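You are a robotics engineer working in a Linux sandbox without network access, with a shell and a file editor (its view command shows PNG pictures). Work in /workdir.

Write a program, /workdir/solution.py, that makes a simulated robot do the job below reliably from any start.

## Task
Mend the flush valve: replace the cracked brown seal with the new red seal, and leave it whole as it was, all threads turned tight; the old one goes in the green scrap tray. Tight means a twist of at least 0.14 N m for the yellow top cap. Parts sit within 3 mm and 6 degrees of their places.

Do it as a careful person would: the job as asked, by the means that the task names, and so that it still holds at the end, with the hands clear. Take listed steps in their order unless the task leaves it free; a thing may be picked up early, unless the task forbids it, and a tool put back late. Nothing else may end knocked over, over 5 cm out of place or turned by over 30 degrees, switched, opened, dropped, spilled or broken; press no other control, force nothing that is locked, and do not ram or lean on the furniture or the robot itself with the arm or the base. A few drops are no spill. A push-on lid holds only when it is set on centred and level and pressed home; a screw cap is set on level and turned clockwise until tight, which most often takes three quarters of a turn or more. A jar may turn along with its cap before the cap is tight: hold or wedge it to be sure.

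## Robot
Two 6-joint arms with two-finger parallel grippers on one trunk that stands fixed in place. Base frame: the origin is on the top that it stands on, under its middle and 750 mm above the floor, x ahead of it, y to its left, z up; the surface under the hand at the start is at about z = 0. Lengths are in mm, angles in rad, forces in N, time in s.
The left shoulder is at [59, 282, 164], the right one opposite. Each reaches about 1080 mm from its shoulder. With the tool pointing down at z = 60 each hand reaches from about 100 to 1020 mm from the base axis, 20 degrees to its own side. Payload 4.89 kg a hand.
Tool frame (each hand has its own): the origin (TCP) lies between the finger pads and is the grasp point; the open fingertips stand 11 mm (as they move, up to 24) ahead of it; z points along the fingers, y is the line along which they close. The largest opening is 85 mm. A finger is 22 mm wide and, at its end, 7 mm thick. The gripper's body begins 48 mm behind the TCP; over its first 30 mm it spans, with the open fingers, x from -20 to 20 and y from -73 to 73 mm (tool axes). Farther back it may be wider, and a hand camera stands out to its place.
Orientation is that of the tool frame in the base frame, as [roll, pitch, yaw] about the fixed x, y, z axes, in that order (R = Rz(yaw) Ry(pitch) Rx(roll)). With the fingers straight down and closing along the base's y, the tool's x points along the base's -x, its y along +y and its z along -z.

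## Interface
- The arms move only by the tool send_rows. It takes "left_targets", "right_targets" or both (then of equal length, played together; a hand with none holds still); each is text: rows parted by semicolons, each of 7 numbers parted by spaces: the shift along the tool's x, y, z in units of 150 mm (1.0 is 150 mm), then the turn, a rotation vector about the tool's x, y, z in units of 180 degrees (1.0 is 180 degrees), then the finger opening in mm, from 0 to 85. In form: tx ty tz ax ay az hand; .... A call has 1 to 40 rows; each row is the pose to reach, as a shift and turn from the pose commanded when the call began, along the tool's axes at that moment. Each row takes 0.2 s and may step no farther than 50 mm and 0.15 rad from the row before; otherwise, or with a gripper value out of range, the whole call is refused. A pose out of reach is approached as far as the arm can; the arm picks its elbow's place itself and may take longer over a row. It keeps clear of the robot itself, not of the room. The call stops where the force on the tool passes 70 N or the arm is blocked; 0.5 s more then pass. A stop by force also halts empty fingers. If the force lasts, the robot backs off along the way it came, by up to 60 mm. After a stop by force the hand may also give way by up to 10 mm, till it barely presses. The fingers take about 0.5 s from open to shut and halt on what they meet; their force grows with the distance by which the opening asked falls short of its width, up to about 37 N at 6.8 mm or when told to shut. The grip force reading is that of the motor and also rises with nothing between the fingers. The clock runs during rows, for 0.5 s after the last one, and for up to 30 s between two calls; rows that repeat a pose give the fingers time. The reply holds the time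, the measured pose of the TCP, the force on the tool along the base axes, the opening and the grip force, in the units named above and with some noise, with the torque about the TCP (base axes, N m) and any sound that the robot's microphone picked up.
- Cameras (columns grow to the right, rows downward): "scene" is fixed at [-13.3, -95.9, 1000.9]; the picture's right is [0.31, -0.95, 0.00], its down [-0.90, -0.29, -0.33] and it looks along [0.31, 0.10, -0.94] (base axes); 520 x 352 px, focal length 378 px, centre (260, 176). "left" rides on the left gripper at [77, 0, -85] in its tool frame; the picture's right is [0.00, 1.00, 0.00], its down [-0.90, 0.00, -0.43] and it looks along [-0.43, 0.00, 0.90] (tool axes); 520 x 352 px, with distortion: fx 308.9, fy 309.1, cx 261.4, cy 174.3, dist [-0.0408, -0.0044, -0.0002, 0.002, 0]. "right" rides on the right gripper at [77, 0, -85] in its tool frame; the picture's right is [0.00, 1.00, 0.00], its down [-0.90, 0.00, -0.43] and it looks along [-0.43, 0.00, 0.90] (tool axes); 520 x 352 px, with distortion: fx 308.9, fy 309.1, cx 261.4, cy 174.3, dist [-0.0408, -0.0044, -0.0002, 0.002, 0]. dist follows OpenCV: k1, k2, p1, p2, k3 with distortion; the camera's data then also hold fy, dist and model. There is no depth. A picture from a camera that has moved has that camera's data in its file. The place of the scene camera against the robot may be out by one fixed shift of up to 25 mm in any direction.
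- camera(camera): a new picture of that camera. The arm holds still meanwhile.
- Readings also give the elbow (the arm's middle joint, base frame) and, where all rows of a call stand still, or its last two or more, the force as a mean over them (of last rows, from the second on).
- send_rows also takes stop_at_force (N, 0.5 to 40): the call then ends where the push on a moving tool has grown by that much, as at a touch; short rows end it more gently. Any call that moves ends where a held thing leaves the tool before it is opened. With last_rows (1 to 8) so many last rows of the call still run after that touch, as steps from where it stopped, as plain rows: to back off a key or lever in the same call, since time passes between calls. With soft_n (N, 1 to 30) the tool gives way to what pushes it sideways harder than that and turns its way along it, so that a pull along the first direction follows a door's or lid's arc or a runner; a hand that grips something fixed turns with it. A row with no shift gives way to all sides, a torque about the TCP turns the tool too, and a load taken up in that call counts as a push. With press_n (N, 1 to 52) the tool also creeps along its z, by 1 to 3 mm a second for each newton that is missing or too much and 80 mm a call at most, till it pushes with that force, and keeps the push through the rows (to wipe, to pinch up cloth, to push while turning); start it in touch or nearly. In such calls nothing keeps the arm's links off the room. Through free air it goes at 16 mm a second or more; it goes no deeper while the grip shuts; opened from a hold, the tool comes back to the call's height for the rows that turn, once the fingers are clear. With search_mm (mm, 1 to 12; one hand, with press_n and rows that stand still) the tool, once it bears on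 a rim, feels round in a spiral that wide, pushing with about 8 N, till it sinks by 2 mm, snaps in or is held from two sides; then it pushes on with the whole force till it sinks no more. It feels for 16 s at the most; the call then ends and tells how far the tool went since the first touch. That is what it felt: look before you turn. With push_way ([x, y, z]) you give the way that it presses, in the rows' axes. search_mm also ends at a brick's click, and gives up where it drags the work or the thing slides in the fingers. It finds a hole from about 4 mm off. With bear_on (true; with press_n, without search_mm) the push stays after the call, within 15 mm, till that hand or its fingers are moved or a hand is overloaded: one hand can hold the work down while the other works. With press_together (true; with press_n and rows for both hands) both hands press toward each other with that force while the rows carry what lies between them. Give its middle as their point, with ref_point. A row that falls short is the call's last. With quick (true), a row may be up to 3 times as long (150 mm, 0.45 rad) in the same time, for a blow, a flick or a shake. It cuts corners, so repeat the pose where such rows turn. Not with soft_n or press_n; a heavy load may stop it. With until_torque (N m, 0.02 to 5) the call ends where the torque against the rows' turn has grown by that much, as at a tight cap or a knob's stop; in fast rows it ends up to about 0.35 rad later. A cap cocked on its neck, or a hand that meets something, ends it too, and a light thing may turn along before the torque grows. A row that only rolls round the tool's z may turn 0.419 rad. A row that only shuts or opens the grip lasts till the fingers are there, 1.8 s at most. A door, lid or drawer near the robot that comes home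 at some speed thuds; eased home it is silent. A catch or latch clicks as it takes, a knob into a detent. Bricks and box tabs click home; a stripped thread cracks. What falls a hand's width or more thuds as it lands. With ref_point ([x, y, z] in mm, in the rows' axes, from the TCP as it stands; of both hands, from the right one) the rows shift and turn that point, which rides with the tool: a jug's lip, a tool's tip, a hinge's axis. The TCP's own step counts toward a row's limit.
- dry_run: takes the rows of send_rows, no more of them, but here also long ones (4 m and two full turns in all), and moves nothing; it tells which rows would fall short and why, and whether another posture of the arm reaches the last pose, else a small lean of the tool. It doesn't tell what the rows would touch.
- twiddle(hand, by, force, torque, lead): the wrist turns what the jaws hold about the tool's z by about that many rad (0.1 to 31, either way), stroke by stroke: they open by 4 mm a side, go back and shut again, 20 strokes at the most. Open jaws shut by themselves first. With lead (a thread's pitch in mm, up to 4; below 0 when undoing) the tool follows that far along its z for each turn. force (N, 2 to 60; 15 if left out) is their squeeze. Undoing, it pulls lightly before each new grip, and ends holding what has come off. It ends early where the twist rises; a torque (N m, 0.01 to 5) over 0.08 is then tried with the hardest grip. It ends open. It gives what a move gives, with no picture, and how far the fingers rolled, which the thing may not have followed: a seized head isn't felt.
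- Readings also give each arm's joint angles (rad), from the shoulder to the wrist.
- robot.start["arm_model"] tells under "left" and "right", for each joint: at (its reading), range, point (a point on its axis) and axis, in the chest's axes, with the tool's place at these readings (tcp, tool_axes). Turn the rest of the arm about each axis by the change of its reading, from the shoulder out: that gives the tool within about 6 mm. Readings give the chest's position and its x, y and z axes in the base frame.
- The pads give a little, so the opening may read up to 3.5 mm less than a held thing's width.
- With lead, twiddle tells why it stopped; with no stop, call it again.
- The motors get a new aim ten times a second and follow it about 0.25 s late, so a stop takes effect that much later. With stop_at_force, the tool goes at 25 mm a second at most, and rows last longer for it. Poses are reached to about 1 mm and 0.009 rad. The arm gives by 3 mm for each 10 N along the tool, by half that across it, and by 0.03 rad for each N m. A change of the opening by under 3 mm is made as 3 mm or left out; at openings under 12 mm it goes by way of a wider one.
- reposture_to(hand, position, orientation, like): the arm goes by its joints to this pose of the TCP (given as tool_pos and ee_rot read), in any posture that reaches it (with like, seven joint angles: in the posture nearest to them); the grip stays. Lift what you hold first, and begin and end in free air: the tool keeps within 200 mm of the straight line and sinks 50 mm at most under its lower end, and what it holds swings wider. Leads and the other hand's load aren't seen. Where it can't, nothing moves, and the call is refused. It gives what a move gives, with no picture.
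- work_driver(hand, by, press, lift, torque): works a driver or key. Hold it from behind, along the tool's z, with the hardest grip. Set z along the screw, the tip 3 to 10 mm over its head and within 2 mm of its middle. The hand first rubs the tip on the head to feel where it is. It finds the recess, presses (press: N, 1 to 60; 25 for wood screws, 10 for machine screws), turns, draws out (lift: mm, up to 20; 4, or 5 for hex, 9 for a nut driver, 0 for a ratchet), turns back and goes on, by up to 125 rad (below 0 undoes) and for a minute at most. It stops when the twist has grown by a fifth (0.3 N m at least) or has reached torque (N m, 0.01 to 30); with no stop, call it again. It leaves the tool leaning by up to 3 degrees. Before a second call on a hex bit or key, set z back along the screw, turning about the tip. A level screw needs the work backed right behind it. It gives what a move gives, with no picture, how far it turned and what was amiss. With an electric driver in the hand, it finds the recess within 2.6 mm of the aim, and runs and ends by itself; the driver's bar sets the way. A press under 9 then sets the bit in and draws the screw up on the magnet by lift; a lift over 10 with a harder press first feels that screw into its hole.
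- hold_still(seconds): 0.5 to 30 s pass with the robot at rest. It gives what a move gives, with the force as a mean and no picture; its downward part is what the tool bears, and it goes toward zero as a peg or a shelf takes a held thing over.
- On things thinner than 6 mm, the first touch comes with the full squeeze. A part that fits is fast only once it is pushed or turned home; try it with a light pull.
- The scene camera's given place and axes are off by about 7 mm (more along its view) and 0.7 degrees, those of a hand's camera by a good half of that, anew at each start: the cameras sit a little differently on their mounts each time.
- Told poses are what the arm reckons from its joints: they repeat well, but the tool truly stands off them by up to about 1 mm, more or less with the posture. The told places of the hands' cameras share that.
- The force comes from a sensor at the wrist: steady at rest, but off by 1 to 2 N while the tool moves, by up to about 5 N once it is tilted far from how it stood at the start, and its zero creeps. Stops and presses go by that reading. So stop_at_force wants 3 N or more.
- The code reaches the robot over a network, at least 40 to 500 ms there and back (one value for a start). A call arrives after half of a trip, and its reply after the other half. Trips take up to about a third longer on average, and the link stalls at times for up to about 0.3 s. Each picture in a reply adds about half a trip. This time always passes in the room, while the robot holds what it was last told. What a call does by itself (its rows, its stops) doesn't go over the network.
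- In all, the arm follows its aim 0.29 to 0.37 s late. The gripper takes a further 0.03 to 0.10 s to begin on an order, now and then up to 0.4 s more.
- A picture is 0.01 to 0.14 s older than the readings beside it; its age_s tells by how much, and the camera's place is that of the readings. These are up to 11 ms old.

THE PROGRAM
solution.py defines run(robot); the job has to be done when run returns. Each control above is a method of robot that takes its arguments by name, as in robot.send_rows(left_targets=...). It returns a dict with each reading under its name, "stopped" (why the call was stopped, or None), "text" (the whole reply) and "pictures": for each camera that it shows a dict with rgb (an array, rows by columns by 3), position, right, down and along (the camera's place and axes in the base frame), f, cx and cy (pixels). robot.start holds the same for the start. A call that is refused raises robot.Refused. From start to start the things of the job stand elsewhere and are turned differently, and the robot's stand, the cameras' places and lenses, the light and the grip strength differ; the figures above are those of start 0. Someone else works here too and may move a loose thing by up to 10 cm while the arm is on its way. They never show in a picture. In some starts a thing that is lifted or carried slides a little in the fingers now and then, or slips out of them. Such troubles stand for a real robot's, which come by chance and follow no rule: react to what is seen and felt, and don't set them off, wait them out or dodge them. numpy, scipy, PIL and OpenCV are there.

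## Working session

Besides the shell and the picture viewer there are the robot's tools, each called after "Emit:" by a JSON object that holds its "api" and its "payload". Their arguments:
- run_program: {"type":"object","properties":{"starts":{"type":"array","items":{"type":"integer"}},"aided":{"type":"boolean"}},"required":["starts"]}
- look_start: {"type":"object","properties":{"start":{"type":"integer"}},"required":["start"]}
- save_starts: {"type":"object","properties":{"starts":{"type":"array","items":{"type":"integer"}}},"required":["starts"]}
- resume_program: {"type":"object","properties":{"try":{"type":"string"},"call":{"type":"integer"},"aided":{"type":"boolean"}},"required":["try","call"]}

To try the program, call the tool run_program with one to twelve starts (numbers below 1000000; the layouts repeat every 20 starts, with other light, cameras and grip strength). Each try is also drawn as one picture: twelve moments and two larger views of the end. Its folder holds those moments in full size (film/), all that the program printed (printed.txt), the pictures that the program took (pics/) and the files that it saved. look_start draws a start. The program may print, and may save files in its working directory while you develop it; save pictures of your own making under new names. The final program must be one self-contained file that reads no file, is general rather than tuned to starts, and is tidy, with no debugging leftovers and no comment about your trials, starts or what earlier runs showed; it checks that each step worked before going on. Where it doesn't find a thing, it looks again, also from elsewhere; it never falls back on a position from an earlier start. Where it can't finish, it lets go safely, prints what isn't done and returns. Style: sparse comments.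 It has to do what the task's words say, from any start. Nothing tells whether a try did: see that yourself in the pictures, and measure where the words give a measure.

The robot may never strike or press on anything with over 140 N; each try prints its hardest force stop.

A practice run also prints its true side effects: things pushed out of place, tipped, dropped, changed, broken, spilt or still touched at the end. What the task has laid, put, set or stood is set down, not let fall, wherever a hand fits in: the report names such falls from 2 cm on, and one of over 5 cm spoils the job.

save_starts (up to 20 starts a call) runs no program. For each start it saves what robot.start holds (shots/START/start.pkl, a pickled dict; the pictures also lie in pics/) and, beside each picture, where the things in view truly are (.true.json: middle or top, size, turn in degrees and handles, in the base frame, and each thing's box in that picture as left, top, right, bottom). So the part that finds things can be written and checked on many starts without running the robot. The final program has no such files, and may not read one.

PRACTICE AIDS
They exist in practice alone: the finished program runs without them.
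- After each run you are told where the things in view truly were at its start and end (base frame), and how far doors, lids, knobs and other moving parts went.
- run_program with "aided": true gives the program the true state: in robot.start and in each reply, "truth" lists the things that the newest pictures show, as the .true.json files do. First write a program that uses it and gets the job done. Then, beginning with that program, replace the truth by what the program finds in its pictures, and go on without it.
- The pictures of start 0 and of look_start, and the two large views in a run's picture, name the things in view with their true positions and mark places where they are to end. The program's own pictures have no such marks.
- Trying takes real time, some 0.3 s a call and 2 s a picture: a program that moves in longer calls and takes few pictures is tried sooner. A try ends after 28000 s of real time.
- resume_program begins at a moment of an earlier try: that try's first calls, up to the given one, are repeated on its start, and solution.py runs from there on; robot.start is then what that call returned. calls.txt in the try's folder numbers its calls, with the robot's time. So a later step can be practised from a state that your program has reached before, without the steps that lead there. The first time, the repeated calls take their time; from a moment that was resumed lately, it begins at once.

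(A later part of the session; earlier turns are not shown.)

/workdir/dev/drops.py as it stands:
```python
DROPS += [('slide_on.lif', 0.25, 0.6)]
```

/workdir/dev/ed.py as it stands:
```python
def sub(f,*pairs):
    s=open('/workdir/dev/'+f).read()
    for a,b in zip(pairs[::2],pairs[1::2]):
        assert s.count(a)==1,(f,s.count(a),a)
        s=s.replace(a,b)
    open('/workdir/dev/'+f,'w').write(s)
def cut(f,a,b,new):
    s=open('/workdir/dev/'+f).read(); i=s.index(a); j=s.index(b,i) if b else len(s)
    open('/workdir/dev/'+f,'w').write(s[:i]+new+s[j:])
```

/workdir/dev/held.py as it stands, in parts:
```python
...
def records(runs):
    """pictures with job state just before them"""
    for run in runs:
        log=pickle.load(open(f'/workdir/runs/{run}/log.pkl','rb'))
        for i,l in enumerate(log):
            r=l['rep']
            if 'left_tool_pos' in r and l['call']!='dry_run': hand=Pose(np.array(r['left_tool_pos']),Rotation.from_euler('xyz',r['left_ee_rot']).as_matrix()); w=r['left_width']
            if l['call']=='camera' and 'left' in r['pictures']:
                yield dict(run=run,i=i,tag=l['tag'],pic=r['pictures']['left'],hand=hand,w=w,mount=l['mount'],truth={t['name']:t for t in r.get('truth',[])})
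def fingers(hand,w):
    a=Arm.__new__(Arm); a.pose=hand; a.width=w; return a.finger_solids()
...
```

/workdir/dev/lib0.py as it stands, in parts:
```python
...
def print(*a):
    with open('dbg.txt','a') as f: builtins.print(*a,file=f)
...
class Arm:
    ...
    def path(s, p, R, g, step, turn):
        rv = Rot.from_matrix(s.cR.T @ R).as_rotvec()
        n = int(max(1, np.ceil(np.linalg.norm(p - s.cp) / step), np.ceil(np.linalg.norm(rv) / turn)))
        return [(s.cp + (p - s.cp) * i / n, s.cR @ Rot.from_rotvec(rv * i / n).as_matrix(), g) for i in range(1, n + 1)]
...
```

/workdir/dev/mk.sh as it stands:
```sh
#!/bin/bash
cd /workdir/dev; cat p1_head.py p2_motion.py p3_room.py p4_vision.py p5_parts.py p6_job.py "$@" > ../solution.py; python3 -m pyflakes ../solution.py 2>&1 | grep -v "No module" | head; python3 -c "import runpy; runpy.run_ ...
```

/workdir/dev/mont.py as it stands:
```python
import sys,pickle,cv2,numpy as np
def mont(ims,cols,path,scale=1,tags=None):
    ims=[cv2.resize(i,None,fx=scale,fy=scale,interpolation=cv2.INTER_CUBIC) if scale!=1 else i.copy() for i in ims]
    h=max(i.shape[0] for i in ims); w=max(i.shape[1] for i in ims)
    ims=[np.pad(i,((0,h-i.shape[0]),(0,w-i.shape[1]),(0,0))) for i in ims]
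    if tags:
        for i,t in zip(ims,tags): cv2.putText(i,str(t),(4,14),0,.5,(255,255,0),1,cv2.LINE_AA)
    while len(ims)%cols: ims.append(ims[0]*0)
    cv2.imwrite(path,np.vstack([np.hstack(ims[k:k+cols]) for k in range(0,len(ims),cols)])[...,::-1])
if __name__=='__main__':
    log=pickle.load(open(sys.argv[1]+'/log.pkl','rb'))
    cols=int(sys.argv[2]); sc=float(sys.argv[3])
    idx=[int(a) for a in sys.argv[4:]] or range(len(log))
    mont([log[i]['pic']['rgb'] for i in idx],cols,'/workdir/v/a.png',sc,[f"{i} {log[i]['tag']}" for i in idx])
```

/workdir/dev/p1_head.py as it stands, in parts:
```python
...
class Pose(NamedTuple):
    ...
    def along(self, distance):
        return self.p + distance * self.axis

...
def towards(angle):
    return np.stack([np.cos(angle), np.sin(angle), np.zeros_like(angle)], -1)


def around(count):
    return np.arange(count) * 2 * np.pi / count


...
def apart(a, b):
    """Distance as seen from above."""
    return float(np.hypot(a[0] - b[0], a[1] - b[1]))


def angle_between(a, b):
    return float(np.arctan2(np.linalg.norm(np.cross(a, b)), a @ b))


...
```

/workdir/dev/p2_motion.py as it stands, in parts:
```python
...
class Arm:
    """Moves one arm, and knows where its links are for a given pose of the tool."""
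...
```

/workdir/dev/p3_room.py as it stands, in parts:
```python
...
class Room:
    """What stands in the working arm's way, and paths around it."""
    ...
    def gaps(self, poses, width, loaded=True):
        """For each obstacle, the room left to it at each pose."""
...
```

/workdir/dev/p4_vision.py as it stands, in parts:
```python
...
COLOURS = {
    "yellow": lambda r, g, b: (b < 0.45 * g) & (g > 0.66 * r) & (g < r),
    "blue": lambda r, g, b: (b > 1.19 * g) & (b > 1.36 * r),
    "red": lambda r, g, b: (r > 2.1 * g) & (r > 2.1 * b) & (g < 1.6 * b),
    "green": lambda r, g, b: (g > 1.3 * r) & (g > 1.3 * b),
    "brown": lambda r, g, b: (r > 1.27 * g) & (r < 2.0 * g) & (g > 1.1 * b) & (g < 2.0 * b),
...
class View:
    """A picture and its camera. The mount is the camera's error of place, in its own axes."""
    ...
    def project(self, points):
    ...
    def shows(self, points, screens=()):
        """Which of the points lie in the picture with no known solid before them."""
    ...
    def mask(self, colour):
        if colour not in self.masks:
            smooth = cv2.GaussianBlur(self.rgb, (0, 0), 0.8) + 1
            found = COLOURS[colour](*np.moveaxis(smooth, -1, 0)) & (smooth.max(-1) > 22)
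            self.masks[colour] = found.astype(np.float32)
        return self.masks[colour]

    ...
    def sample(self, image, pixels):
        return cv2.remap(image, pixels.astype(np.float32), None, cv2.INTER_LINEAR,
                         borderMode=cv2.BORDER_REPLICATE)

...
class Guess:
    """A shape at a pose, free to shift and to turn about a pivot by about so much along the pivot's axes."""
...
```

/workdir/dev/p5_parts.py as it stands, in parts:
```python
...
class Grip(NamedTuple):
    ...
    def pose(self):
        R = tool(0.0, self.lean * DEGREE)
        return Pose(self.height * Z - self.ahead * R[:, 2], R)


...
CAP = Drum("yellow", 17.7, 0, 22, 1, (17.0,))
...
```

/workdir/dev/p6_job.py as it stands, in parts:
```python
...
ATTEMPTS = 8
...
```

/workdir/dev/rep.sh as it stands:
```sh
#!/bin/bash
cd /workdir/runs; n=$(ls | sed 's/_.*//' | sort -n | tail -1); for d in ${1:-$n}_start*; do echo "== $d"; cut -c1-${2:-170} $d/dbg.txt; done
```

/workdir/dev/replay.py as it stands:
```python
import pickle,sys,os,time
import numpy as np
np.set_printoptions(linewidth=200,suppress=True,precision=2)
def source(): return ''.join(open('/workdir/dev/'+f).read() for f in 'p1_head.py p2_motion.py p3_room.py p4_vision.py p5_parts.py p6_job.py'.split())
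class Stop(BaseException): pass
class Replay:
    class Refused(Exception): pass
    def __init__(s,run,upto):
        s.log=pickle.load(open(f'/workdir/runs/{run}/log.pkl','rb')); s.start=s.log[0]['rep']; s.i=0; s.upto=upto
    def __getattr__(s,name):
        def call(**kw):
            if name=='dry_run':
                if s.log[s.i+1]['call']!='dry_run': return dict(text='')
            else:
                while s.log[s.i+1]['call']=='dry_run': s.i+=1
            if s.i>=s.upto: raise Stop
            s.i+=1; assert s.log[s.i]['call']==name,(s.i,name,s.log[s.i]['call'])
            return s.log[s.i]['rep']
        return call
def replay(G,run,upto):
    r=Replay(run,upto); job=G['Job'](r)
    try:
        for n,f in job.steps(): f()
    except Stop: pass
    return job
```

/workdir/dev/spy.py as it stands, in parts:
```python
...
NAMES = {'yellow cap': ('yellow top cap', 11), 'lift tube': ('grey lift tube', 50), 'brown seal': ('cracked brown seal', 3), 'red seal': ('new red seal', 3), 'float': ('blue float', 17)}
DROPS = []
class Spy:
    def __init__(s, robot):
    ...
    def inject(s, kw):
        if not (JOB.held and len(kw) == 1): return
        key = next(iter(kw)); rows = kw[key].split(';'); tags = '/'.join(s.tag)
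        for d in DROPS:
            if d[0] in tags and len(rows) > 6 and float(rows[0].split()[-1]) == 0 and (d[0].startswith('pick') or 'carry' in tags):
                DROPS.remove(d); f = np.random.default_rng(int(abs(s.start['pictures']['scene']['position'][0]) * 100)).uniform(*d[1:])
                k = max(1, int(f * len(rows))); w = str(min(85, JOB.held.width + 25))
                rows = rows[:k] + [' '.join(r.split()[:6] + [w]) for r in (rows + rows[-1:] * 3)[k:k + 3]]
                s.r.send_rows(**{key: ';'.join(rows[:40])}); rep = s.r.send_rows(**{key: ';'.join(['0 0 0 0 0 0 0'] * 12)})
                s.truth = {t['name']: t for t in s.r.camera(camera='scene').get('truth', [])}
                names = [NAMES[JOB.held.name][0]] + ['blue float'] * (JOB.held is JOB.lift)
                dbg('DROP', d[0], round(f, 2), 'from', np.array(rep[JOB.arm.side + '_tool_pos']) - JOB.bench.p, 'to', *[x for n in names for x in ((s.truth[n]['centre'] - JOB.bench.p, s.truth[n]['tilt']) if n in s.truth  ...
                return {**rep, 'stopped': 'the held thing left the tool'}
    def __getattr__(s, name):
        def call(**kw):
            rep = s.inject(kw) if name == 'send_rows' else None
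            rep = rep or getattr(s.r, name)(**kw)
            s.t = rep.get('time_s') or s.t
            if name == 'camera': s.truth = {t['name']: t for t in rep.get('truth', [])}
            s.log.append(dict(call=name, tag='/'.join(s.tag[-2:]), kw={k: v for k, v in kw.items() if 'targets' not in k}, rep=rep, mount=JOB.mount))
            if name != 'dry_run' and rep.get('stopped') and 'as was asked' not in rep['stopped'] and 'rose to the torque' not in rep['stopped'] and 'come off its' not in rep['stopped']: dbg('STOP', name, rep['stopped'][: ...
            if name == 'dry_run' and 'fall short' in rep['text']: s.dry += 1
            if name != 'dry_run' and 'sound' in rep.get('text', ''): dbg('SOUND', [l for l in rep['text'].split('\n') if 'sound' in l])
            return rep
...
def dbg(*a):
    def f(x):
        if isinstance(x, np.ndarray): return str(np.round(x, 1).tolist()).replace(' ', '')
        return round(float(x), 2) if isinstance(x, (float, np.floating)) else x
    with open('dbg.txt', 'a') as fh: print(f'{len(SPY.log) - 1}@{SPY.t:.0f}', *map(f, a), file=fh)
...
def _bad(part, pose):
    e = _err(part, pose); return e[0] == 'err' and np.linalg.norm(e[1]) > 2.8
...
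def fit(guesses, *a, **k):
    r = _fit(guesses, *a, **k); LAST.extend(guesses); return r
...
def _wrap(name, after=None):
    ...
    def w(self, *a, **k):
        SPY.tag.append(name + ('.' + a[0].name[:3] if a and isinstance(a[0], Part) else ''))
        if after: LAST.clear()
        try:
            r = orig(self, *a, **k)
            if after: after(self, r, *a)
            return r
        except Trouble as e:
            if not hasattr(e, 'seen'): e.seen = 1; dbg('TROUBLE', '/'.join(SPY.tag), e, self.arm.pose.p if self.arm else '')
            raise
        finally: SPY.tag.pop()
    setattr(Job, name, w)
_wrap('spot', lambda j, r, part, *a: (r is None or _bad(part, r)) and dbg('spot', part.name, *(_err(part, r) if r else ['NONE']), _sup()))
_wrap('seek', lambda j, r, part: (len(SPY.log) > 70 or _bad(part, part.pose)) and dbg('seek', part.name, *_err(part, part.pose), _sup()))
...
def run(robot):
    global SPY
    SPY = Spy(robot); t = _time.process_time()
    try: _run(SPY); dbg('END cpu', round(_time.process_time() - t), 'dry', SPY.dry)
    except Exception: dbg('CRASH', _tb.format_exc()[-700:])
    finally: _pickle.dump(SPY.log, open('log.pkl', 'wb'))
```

```bash
cd /workdir/dev && echo "ATTEMPTS = 20; DROPS += [('set_aside.yel', 0.05, 0.3), ('pick.bro', .3, .5), ('slide_on.red', 0.03, 0.12), ('slide_on.red', 0.1, 0.5), ('screw_on.yel', 0.03, 0.2), ('screw_on.yel', 0.3, 0.7)]" > drops.py
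python3 - <<'EOF'
import sys; sys.path.insert(0,'/workdir/dev')
from ed import *
sub('spy.py',"int(abs(s.start['pictures']['scene']['position'][0]) * 100)","int(abs(s.start['pictures']['scene']['position'][0]) * 100) + len(DROPS)",
"if name != 'dry_run' and rep.get('stopped') and","if name != 'dry_run' and rep.get('stopped') and 'left the tool' not in rep['stopped'] and",
"if not hasattr(e, 'seen'): e.seen = 1; dbg(","if not hasattr(e, 'seen') and not isinstance(e, Slipped): e.seen = 1; COUNT[str(e)] = COUNT.get(str(e), 0) + 1; COUNT[str(e)] > 4 and sys.exit(); dbg(",
"DROPS = []\n","import sys; DROPS = []; COUNT = {}\n",
"(r is None or _bad(part, r))","(r is None and SPY.tag[-2][:4] == 'pick' or r and _bad(part, r))",
"    except Exception: dbg('CRASH'","    except SystemExit: dbg('GAVE UP')\n    except Exception: dbg('CRASH'")
EOF
./mk.sh spy.py drops.py
```

```text
(no output)
```

Emit:
{"api": "run_program", "payload": {"starts": [43,44,50,56], "aided": true}}

```text
start 43: the program ran to its end; ended at 505 s after 260 calls; force stops 0; side effects: valve body is still touched; picture: runs/015_start43/film.png
truly, at the start (base frame, mm): new red seal middle [225.0, 5.0, 25.0], turned -90.0 degrees; grey lift tube middle [255.0, 195.0, 128.0], turned -90.0 degrees; blue float middle [255.0, 195.0, 141.0], turned -90.0 degrees; yellow top cap middle [255.0, 195.0, 190.0], turned -90.0 degrees; cracked brown seal middle [255.0, 195.0, 75.0], turned -90.0 degrees; valve scrap top [240.0, 360.0, 12.0], turned -90.0 degrees; small orange t-shirt middle [529.0, -396.0, 36.0], its own corners (two of the hem, then the upper outer ends) [[615.0, -382.0, 6.0], [537.0, -400.0, 5.0], [481.0, -297.0, 5.0], [586.0, -470.0, 5.0]], the middle of its top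 edge [439.0, -368.0, 6.0], 21% lying open; pale blue wash basin middle [530.0, -387.0, 50.0], turned -90.0 degrees; flush valve body middle [255.0, 176.0, 103.0], turned -90.0 degrees; green scrap tray middle [240.0, 360.0, 21.0], turned -90.0 degrees; flush valve leaflet middle [563.0, 190.0, 133.0], turned -89.0 degrees; valve repair board middle [285.0, 185.0, 31.0], turned -90.0 degrees
truly, at the end (base frame, mm): new red seal middle [287.0, 71.0, 11.0], turned -151.0 degrees; grey lift tube middle [370.0, 136.0, 58.0], turned -58.0 degrees; blue float middle [370.0, 135.0, 71.0], turned -59.0 degrees; yellow top cap middle [379.0, 239.0, 19.0], turned 71.0 degrees; cracked brown seal middle [241.0, 359.0, 15.0], turned -147.0 degrees; valve scrap top [240.0, 360.0, 12.0], turned -90.0 degrees; flush valve body middle [255.0, 176.0, 103.0], turned -89.0 degrees; valve repair board middle [285.0, 185.0, 31.0], turned -90.0 degrees; clothes peg middle [282.0, -628.0, 110.0], turned -89.0 degrees; flush valve leaflet middle [563.0, 190.0, 133.0], turned -89.0 degrees; green scrap tray middle [240.0, 360.0, 21.0], turned -90.0 degrees; small orange t-shirt middle [529.0, -396.0, 36.0], its own corners (two of the hem, then the upper outer ends) [[615.0, -382.0, 6.0], [537.0, -400.0, 5.0], [481.0, -297.0, 5.0], [586.0, -470.0, 5.0]], the middle of its top edge [439.0, -368.0, 6.0], 21% lying open; pale blue wash basin middle [530.0, -387.0, 50.0], turned -90.0 degrees; peg tray middle [220.0, -720.0, 118.0], turned -90.0 degrees
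yellow cap: the part slipped out of the fingers
brown seal: the part slipped out of the fingers
red seal: the part slipped out of the fingers
red seal: the part slipped out of the fingers
red seal: it is not where it was
red seal: there is no clear way for the arm
red seal: the fingers met something on their way
red seal: the fingers met something on their way
red seal: the fingers met something on their way
red seal: the fingers met something on their way

start 44: the program ran to its end; ended at 240 s after 90 calls; force stops 0; side effects: none; picture: runs/015_start44/film.png
truly, at the start (base frame, mm): new red seal middle [225.0, -95.0, 25.0], turned -90.0 degrees; grey lift tube middle [255.0, 95.0, 128.0], turned -90.0 degrees; blue float middle [255.0, 95.0, 141.0], turned -90.0 degrees; yellow top cap middle [255.0, 95.0, 190.0], turned -90.0 degrees; cracked brown seal middle [255.0, 95.0, 75.0], turned -90.0 degrees; valve scrap top [240.0, 260.0, 12.0], turned -90.0 degrees; small orange t-shirt middle [529.0, -496.0, 36.0], its own corners (two of the hem, then the upper outer ends) [[615.0, -482.0, 6.0], [537.0, -500.0, 5.0], [481.0, -397.0, 5.0], [586.0, -570.0, 5.0]], the middle of its top edge [439.0, -468.0, 6.0], 21% lying open; pale blue wash basin middle [530.0, -487.0, 50.0], turned -90.0 degrees; flush valve body middle [255.0, 76.0, 103.0], turned -90.0 degrees; green scrap tray middle [240.0, 260.0, 21.0], turned -90.0 degrees; valve repair board middle [285.0, 85.0, 31.0], turned -90.0 degrees; flush valve leaflet middle [549.0, 83.0, 133.0], turned -88.0 degrees
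truly, at the end (base frame, mm): new red seal middle [225.0, -95.0, 25.0], turned -90.0 degrees; grey lift tube middle [254.0, 95.0, 128.0], turned -89.0 degrees; blue float middle [253.0, 95.0, 141.0], turned -88.0 degrees; yellow top cap middle [438.0, -40.0, 18.0], turned 42.0 degrees; cracked brown seal middle [254.0, 95.0, 75.0], turned -89.0 degrees; valve scrap top [240.0, 260.0, 12.0], turned -90.0 degrees; flush valve leaflet middle [549.0, 83.0, 133.0], turned -88.0 degrees; flush valve body middle [255.0, 77.0, 103.0], turned -89.0 degrees; valve repair board middle [285.0, 85.0, 31.0], turned -90.0 degrees; small orange t-shirt middle [529.0, -496.0, 36.0], its own corners (two of the hem, then the upper outer ends) [[615.0, -482.0, 6.0], [537.0, -500.0, 5.0], [481.0, -397.0, 5.0], [586.0, -570.0, 5.0]], the middle of its top edge [439.0, -468.0, 6.0], 21% lying open; pale blue wash basin middle [530.0, -487.0, 50.0], turned -90.0 degrees; green scrap tray middle [240.0, 260.0, 21.0], turned -90.0 degrees
yellow cap: the part slipped out of the fingers
yellow cap: there is no clear way for the arm
yellow cap: there is no clear way for the arm
yellow cap: there is no clear way for the arm
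yellow cap: there is no clear way for the arm

start 50: the program ran to its end; ended at 237 s after 91 calls; force stops 0; side effects: valve cap is still touched; picture: runs/015_start50/film.png
truly, at the start (base frame, mm): new red seal middle [275.0, -145.0, 25.0], turned -90.0 degrees; grey lift tube middle [305.0, 45.0, 128.0], turned -90.0 degrees; blue float middle [305.0, 45.0, 141.0], turned -90.0 degrees; yellow top cap middle [305.0, 45.0, 190.0], turned -90.0 degrees; cracked brown seal middle [305.0, 45.0, 75.0], turned -90.0 degrees; valve scrap top [290.0, 210.0, 12.0], turned -90.0 degrees; flush valve body middle [305.0, 26.0, 103.0], turned -90.0 degrees; green scrap tray middle [290.0, 210.0, 21.0], turned -90.0 degrees; valve repair board middle [335.0, 35.0, 31.0], turned -90.0 degrees; flush valve leaflet middle [582.0, 6.0, 133.0], turned -91.0 degrees
truly, at the end (base frame, mm): new red seal middle [275.0, -145.0, 25.0], turned -90.0 degrees; grey lift tube middle [304.0, 45.0, 128.0], turned -89.0 degrees; blue float middle [304.0, 45.0, 141.0], turned -89.0 degrees; yellow top cap middle [397.0, 92.0, 103.0], turned 117.0 degrees; cracked brown seal middle [304.0, 46.0, 75.0], turned -89.0 degrees; valve scrap top [290.0, 210.0, 12.0], turned -90.0 degrees; flush valve body middle [305.0, 27.0, 103.0], turned -89.0 degrees; valve repair board middle [335.0, 35.0, 31.0], turned -90.0 degrees; green scrap tray middle [290.0, 210.0, 21.0], turned -90.0 degrees; flush valve leaflet middle [582.0, 6.0, 133.0], turned -91.0 degrees; small orange t-shirt middle [579.0, -546.0, 36.0], its own corners (two of the hem, then the upper outer ends) [[665.0, -532.0, 6.0], [587.0, -550.0, 5.0], [531.0, -447.0, 5.0], [636.0, -620.0,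 5.0]], the middle of its top edge [489.0, -518.0, 6.0], 21% lying open; pale blue wash basin middle [580.0, -537.0, 50.0], turned -90.0 degrees
yellow cap: the part slipped out of the fingers
yellow cap: there is no clear way for the arm
yellow cap: there is no clear way for the arm
yellow cap: there is no clear way for the arm
yellow cap: there is no clear way for the arm

start 56: the program ran to its end; ended at 1369 s after 672 calls; force stops 0; side effects: none; picture: runs/015_start56/film.png
truly, at the start (base frame, mm): new red seal middle [125.0, -145.0, 25.0], turned -90.0 degrees; blue float middle [155.0, 45.0, 141.0], turned -90.0 degrees; yellow top cap middle [155.0, 45.0, 190.0], turned -90.0 degrees; cracked brown seal middle [155.0, 45.0, 75.0], turned -90.0 degrees; valve scrap top [140.0, 210.0, 12.0], turned -90.0 degrees; flush valve leaflet middle [467.0, -24.0, 133.0], turned -95.0 degrees; pale blue wash basin middle [430.0, -537.0, 50.0], turned -90.0 degrees; small orange t-shirt middle [429.0, -546.0, 36.0], its own corners (two of the hem, then the upper outer ends) [[515.0, -532.0, 6.0], [437.0, -550.0, 5.0], [381.0, -447.0, 5.0], [486.0, -620.0, 5.0]], the middle of its top edge [339.0, -518.0, 6.0], 21% lying open; flush valve body middle [155.0, 26.0, 103.0], turned -90.0 degrees
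truly, at the end (base frame, mm): new red seal middle [155.0, 46.0, 75.0], turned -61.0 degrees; grey lift tube middle [155.0, 45.0, 128.0], turned -61.0 degrees; blue float middle [154.0, 45.0, 141.0], turned -60.0 degrees; yellow top cap middle [263.0, 80.0, 19.0], turned -174.0 degrees; cracked brown seal middle [138.0, 207.0, 15.0], turned 0.0 degrees; valve scrap top [140.0, 210.0, 12.0], turned -90.0 degrees; flush valve body middle [155.0, 26.0, 103.0], turned -91.0 degrees; valve repair board middle [185.0, 35.0, 31.0], turned -90.0 degrees; flush valve leaflet middle [467.0, -24.0, 133.0], turned -95.0 degrees; green scrap tray middle [140.0, 210.0, 21.0], turned -90.0 degrees; small orange t-shirt middle [429.0, -546.0, 36.0], its own corners (two of the hem, then the upper outer ends) [[515.0, -532.0, 6.0], [437.0, -550.0, 5.0], [381.0, -447.0, 5.0], [486.0, -620.0, 5.0]], the middle of its top edge [339.0, -518.0, 6.0], 21% lying open; pale blue wash basin middle [430.0, -537.0, 50.0], turned -90.0 degrees
yellow cap: the part slipped out of the fingers
brown seal: the part slipped out of the fingers
red seal: the part slipped out of the fingers
red seal: the part slipped out of the fingers
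red seal: there is no clear way for the arm
yellow cap: the part slipped out of the fingers
yellow cap: the yellow cap was not found
yellow cap: the part slipped out of the fingers
yellow cap: it is not where it was
yellow cap: the yellow cap was not found
yellow cap: there is no clear way for the arm
yellow cap: there is no clear way for the arm
yellow cap: there is no clear way for the arm
```

```bash
cd /workdir/dev && ./rep.sh "" 140 | grep -v "hold slide_on"
```

```text
== 015_start43
48@129 free False [4.1,4.2,4.4] 0.60/3
59@184 DROP set_aside.yel 0.22 from [59.4,32.1,212.2] to [124.2,44.2,19.0] 0
73@207 seek yellow cap err [-0.1,-0.5,-1.1] tilt 0 0 0.98/39
106@262 DROP pick.bro 0.47 from [1.9,4.9,200.1] to [-0.3,0.9,75.0] 0
146@345 hold pick.red red SLID err [-0.7,-0.3,-0.0] tilt 4 4 in [-0.3,0.1,13.9] -28 w 53.6 az 24 0.91/1
149@347 DROP slide_on.red 0.06 from [-23.7,-188.2,138.3] to [-27.8,-190.7,25.0] 0
166@374 seek red seal err [-0.6,-0.1,0.2] tilt 0 0 0.99/39
172@386 hold pick.red red SLID err [-0.0,-0.0,0.2] tilt 4 4 in [-1.0,0.4,12.8] -34 w 53.6 az 150 0.85/1
175@388 DROP slide_on.red 0.34 from [-24.4,-140.8,193.8] to [-29.8,-178.7,29.0] 36
192@416 seek red seal err [-0.5,-0.3,0.2] tilt 38 36 1.00/39
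195@429 spot red seal NONE 0.00/2
195@429 TROUBLE pick.red it is not where it was [222.5,21.9,86.8]
211@453 seek red seal err [-0.5,0.1,-0.5] tilt 5 0 1.00/39
211@453 TROUBLE pick.red there is no clear way for the arm [287.3,72.8,137.8]
220@470 TROUBLE pick.red the fingers met something on their way [287.5,71.2,74.9]
228@479 TROUBLE pick.red the fingers met something on their way [286.2,72.0,75.6]
236@488 TROUBLE pick.red the fingers met something on their way [287.3,72.5,75.5]
243@495 spot red seal err [-1.6,1.7,-2.1] tilt 0 0 0.91/2
244@496 TROUBLE pick.red the fingers met something on their way [286.8,71.7,75.6]
251@504 spot red seal err [-1.4,1.4,-2.2] tilt 0 0 0.90/2
252@505 GAVE UP
== 015_start44
55@184 DROP set_aside.yel 0.19 from [59.1,31.6,211.2] to [182.9,-134.6,18.0] 90
72@218 seek yellow cap err [1.1,-0.6,0.7] tilt 91 90 1.00/39
72@218 TROUBLE pick.yel there is no clear way for the arm [439.3,-43.9,145.0]
76@225 TROUBLE pick.yel there is no clear way for the arm [439.1,-40.9,149.1]
80@230 TROUBLE pick.yel there is no clear way for the arm [439.8,-39.6,148.9]
84@235 TROUBLE pick.yel there is no clear way for the arm [439.8,-39.7,148.8]
88@240 GAVE UP
== 015_start50
48@130 free False [4.3,4.3,4.3] 0.94/3
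59@184 DROP set_aside.yel 0.14 from [47.9,25.8,234.0] to [91.9,48.0,26.0] 90
73@207 seek yellow cap err [-0.3,-0.5,0.3] tilt 90 90 1.00/39
81@222 TROUBLE set_aside.yel/carry there is no clear way for the arm [403.2,96.3,69.6]
83@225 TROUBLE set_aside.yel/carry there is no clear way for the arm [403.1,96.3,81.1]
85@229 TROUBLE set_aside.yel/carry there is no clear way for the arm [402.8,96.4,93.5]
87@233 TROUBLE set_aside.yel/carry there is no clear way for the arm [402.8,96.4,105.0]
89@237 GAVE UP
== 015_start56
59@180 free False [4.6,4.8,4.8] 0.96/3
70@207 DROP set_aside.yel 0.15 from [49.1,26.1,232.9] to [162.3,79.7,16.0] 156
84@235 seek yellow cap err [0.1,0.8,1.8] tilt 20 156 1.00/39
136@328 DROP pick.bro 0.48 from [-5.4,4.8,200.1] to [-1.0,-0.9,75.0] 0
177@409 DROP slide_on.red 0.06 from [-23.5,-188.7,136.0] to [-29.4,-191.5,25.0] 0
195@448 seek red seal err [0.0,-0.0,0.5] tilt 7 0 1.00/39
202@471 hold pick.red red SLID err [-0.8,-0.3,-0.4] tilt 3 4 in [-0.4,-0.7,14.1] -29 w 53.5 az 32 0.78/1
205@474 DROP slide_on.red 0.37 from [-13.0,-120.7,198.5] to [7.6,-145.5,11.0] 180
222@507 seek red seal err [0.3,0.1,-1.6] tilt 0 180 1.00/39
230@528 TROUBLE slide_on.red/carry there is no clear way for the arm [162.9,-99.7,56.3]
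299@665 hold pick.yel yel SLID err [0.5,0.2,1.1] tilt 5 180 in [0.8,0.4,12.2] 4 w 35.3 az 120 0.83/1
302@668 DROP screw_on.yel 0.11 from [106.0,54.7,84.5] to [114.0,59.4,19.0] 180
389@847 TROUBLE locate.yel/seek.yel the yellow cap was not found [204.7,-232.6,258.0]
423@905 seek yellow cap err [0.2,-0.5,2.6] tilt 11 180 1.00/117
430@919 hold pick.yel yel SLID err [-0.2,-0.5,0.8] tilt 6 179 in [-1.2,-0.1,13.6] -5 w 35.5 az 126 0.69/1
433@921 DROP screw_on.yel 0.44 from [70.9,39.0,179.6] to [86.0,45.4,19.0] 180
450@954 seek yellow cap err [0.7,0.1,1.3] tilt 10 180 1.00/39
457@970 hold pick.yel yel SLID err [-0.3,0.5,1.5] tilt 4 178 in [2.4,-0.1,13.9] 13 w 35.3 az -2 0.53/64
463@996 hold carry yel  err [-0.6,0.6,3.0] tilt 1 176 in [2.3,0.4,12.8] 15 w 35.3 az -77 0.73/1
470@1017 STOP twiddle the jaws are shut, and hold nothing [153.6, 45.9, 217.0]
472@1021 STOP twiddle the jaws are shut, and hold nothing [153.5, 45.0, 217.1]
474@1025 STOP twiddle the jaws are shut, and hold nothing [154.5, 46.0, 216.8]
476@1030 STOP twiddle the jaws are shut, and hold nothing [153.6, 46.2, 216.8]
498@1066 seek yellow cap err [3.1,-1.5,-1.8] tilt 73 180 0.96/78
501@1072 spot yellow cap NONE 0.33/2
501@1072 TROUBLE pick.yel it is not where it was [251.8,75.0,75.6]
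593@1258 TROUBLE locate.yel/seek.yel the yellow cap was not found [204.1,-231.5,258.3]
612@1289 seek yellow cap err [8.0,-3.5,-13.1] tilt 28 180 1.00/39
612@1289 TROUBLE pick.yel there is no clear way for the arm [262.8,81.6,154.6]
652@1355 seek yellow cap err [7.9,-3.3,-14.3] tilt 28 180 1.00/136
652@1355 TROUBLE pick.yel there is no clear way for the arm [263.8,81.7,153.6]
656@1362 spot yellow cap err [7.8,-3.7,-14.0] tilt 30 180 0.71/2
656@1362 TROUBLE pick.yel there is no clear way for the arm [269.8,77.1,134.0]
660@1368 spot yellow cap err [7.4,-3.7,-13.7] tilt 31 180 0.68/2
660@1368 GAVE UP
```

```bash
cd /workdir/dev && cat > crops.py <<'EOF'
from held import *
from mont import mont
def crops(sel,name,size=130,scale=2,cols=6):
    ims=[];tags=[]
    for run,idx in sel:
        for d in records([run]):
            if d['i'] in idx and name in d['truth']:
                v=View(d['pic'],d['mount']); c=v.project(np.array(d['truth'][name]['centre']))
                im=cv2.getRectSubPix(v.rgb.astype(np.uint8),(size,size),tuple(c)); ims.append(cv2.resize(im,None,fx=scale,fy=scale,interpolation=cv2.INTER_CUBIC)); tags.append(f"{run[-2:]} {d['i']} t{d['truth'][name]['tilt']}")
    mont(ims,cols,'/workdir/v/a.png',1,tags)
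if __name__=='__main__':
    crops([('015_start56',[81,84,87,294,297,423,450,463,498]),('015_start44',[69,72]),('015_start50',[70,73,76,79])],'yellow top cap',120,2,5)
EOF
python3 crops.py
```

```text
(no output)
```

View /workdir/v/a.png

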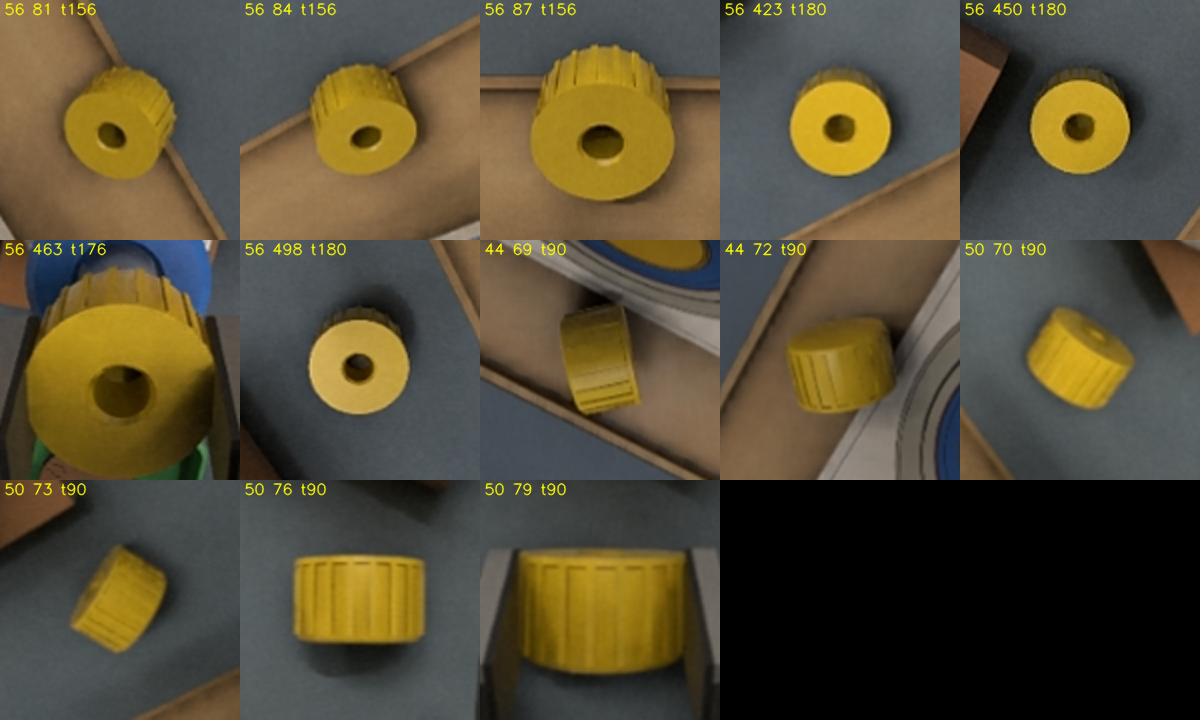

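```bash
cd /workdir/dev && cat > col.py <<'EOF'
from held import *
import collections
S=collections.defaultdict(list)
for run in [r.split('/')[-1] for r in sorted(glob.glob('/workdir/runs/01[1-5]_*'))]:
    for d in records([run]):
        v=None
        for name,col,h,r in (('yellow top cap','yellow',11,12),('new red seal','red',3,18),('cracked brown seal','brown',3,18)):
            t=d['truth'].get(name)
            if not t or t['tilt'] not in (0,1,2,179,180): continue
            c=np.array(t['centre'],float)
            if 70<c[2]<80 and 'grey lift tube' in d['truth'] and apart(d['truth']['grey lift tube']['centre'],c)<9: continue
            v=v or View(d['pic'],d['mount'],fingers(d['hand'],d['w']))
            if np.linalg.norm(c-v.camera.p)>260 or not any(k in d['tag'] for k in ('.'+{'yellow':'yel','red':'red','brown':'bro'}[col],)): continue
            P=c+h*Z+r*towards(around(12)); sh=v.shows(P)
            if sh.sum()<8: continue
            px=v.project(P[sh])[None]; S[col].append((v.sample(v.mask(col),px).mean(),run[-2:],d['i'],np.median(v.sample(v.rgb,px)[0],0).round()))
for k,a in S.items():
    print(k,len(a),sum(x[0]<.6 for x in a)); print('  ',[(x[1],x[2],x[3].astype(int).tolist()) for x in a if x[0]<.6][:22])
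EOF
python3 col.py
cat > dbg4.py <<'EOF'
from replay import *
exec(source()); ATTEMPTS=20
_send=Arm.send
def enter(self,options,width,_e=Room.enter):
    try: return _e(self,options,width)
    except Blocked:
        if len(self.load):
            names=['spare','self','robot']+list(self.solids); import collections
            print(len(options),collections.Counter(names[self.gaps(o[1],width,loaded=False).min(-1).argmin()]+str(int(self.gaps(o[1],width,loaded=False).min())) for o in options).most_common(8))
            raise Stop
        raise
Room.enter=enter
j=replay(globals(),'015_start50',100); print(j.hold.p,np.degrees(angle_between(j.hold.axis,-Z)),j.hold.along(11))
Room.enter=enter.__defaults__[0]
j=replay(globals(),'015_start43',220); a=j.arm; print(a.pose.p-j.bench.p,np.degrees(a.azimuth),a.width); print(dict(zip(['spare','self','robot']+list(j.room.solids),j.room.gaps([a.pose],a.width)[:,0].round())))
for l in j.robot.log[214:223]: print(l['call'],l['rep'].get('left_tool_pos'),l['rep'].get('left_contact_force'),l['rep'].get('left_ft_torque'),(l['rep']['stopped'] or '')[:20] if l['call']!='dry_run' else '')
EOF
python3 dbg4.py 2>&1 | tail -22 | grep -v slipped
```

```text
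red 239 6
   [('t8', 123, [172, 81, 78]), ('t8', 125, [168, 82, 76]), ('29', 126, [141, 69, 67]), ('29', 128, [154, 75, 72]), ('56', 174, [182, 90, 82]), ('56', 176, [179, 87, 80])]
yellow 254 31
   [('25', 173, [98, 79, 36]), ('29', 176, [72, 58, 24]), ('47', 200, [112, 87, 37]), ('56', 319, [201, 169, 93]), ('56', 334, [191, 161, 88]), ('56', 340, [214, 180, 100]), ('56', 352, [223, 188, 104]), ('56', 361, [210, 176, 91]), ('56', 371, [216, 181, 93]), ('56', 377, [215, 180, 92]), ('56', 393, [188, 155, 70]), ('56', 402, [200, 165, 76]), ('56', 414, [204, 170, 79]), ('56', 420, [198, 164, 76]), ('56', 486, [209, 176, 101]), ('56', 498, [193, 160, 72]), ('56', 505, [193, 161, 83]), ('56', 520, [206, 173, 90]), ('56', 526, [209, 176, 91]), ('56', 538, [200, 168, 88]), ('56', 544, [217, 182, 94]), ('56', 556, [208, 175, 94])]
brown 146 0
   []
192 [('board-21', 46), ('leaflet-68', 9), ('leaflet-24', 8), ('leaflet-55', 8), ('leaflet-93', 8), ('leaflet-104', 8), ('leaflet-100', 8), ('block-42', 7)]
[ 8.35 -0.43 21.94] 59.04327086233221 [-1.08 -0.53 16.28]
red seal: it is not where it was
red seal: there is no clear way for the arm
red seal: the fingers met something on their way
[  33.7  -123.54   74.9 ] -74.88385013219849 74.5
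{'spare': np.float64(110.0), 'self': np.float64(160.0), 'robot': np.float64(174.0), 'table': np.float64(60.0), 'board': np.float64(52.0), 'block': np.float64(26.0), 'guides': np.float64(31.0), 'body': np.float64(80.0), 'rod': np.float64(82.0), 'pipe': np.float64(19.0), 'leaflet': np.float64(113.0), 'wall': np.float64(296.0), 'shelf': np.float64(191.0), 'tray': np.float64(215.0), 'pedestal': np.float64(53.0), 'yellow cap': np.float64(142.0), 'lift tube': np.float64(28.0), 'brown seal': np.float64(255.0), 'red seal': np.float64(49.0)}
send_rows [286.5, 71.4, 139.9] [-0.3, 0.5, 0.4] [-0.08, -0.04, 0.01] 
camera None None None 
dry_run None None None 
send_rows [287.3, 70.5, 75.8] [-0.9, 1.9, 12.5] [0.37, 0.23, 0.01] 
camera None None None 
send_rows [286.6, 71.7, 75.1] [0.1, 0.0, 14.3] [0.59, 0.35, 0.0] 
send_rows [287.5, 71.2, 74.9] [0.8, -0.8, 3.2] [0.15, 0.14, 0.01] stopped in row 3 (le
hold_still [286.3, 71.8, 75.5] [0.9, -1.2, 3.6] [0.22, 0.15, -0.02] 
dry_run None None None 
```

```bash
cd /workdir/dev && cat > col2.py <<'EOF'
from held import *
new=lambda r,g,b:(g<r)&((b<.45*g)&(g>.66*r)|(b<.6*g)&(g-b>.66*(r-b)))
red=lambda r,g,b:(r>2.1*g)&(r>2.1*b)&(g<1.6*b)|(r>1.8*g)&(r>1.8*b)&(g<1.15*b)
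old=dict(COLOURS); A=[];B=[];C=[]
for run in [r.split('/')[-1] for r in sorted(glob.glob('/workdir/runs/01[1-5]_*'))]:
    ex=[]
    for n,d in enumerate(records([run])):
        v=View(d['pic'],d['mount'],fingers(d['hand'],d['w']))
        s=np.moveaxis(cv2.GaussianBlur(v.rgb,(0,0),.8)+1,-1,0); ok=s.max(0)>22
        if n%3==0: ex.append([((f(*s)&~old[c](*s)&ok).sum()) for f,c in ((new,'yellow'),(red,'red'))])
        t=d['truth'].get('yellow top cap')
        if t and t['tilt'] in (0,1,179,180) and '.yel' in d['tag'] and np.linalg.norm(t['centre']-v.camera.p)<260:
            c=np.array(t['centre'])+11*Z; g=Guess((CAP,),Pose(c-22*Z),(3,3,1)); COLOURS['yellow']=new; fit([g],[v],(5,3,2)); COLOURS['yellow']=old['yellow']; c=g.pose.along(22)
            if g.support<.5: C.append((run[-2:],d['i'],round(g.support,2))); continue
            a,b=(v.sample(v.rgb[...,0],v.project(c+r*towards(around(24)))[None])[0] for r in (3.5,8))
            (A if t['tilt']<9 else B).append(np.median(abs(a-b)/b))
    print(run[-2:],np.percentile(ex,95,axis=0).astype(int),end=' ')
print('\n',len(A),np.sort(A)[-8:],len(B),np.sort(B)[:8],C)
EOF
python3 col2.py; ls ../runs/015_start43/film | head -20
```

```text
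t7 [457 112] 19 [738 216] t2 [436 128] t6 [831  77] t8 [442 338] 20 [247 102] 21 [841 319] 23 [809 221] 24 [529  84] 25 [1220  177] 29 [1030  733] 30 [496 100] 31 [441  77] 32 [815 179] 33 [747 103] 34 [1231   97] 36 [370  91] 40 [646  72] 41 [356 108] 42 [644 364] 47 [409  91] 43 [140 123] 44 [734 112] 50 [772 116] 56 [1689  206] 
 186 [0.14 0.14 0.14 0.14 0.15 0.15 0.16 0.17] 68 [0.46 0.47 0.54 0.55 0.55 0.56 0.56 0.56] [('31', 360, np.float64(0.47))]
00_0s.png
01_14s.png
02_36s.png
03_60s.png
04_180s.png
05_203s.png
06_239s.png
07_284s.png
08_339s.png
09_395s.png
10_443s.png
11_505s.png
```

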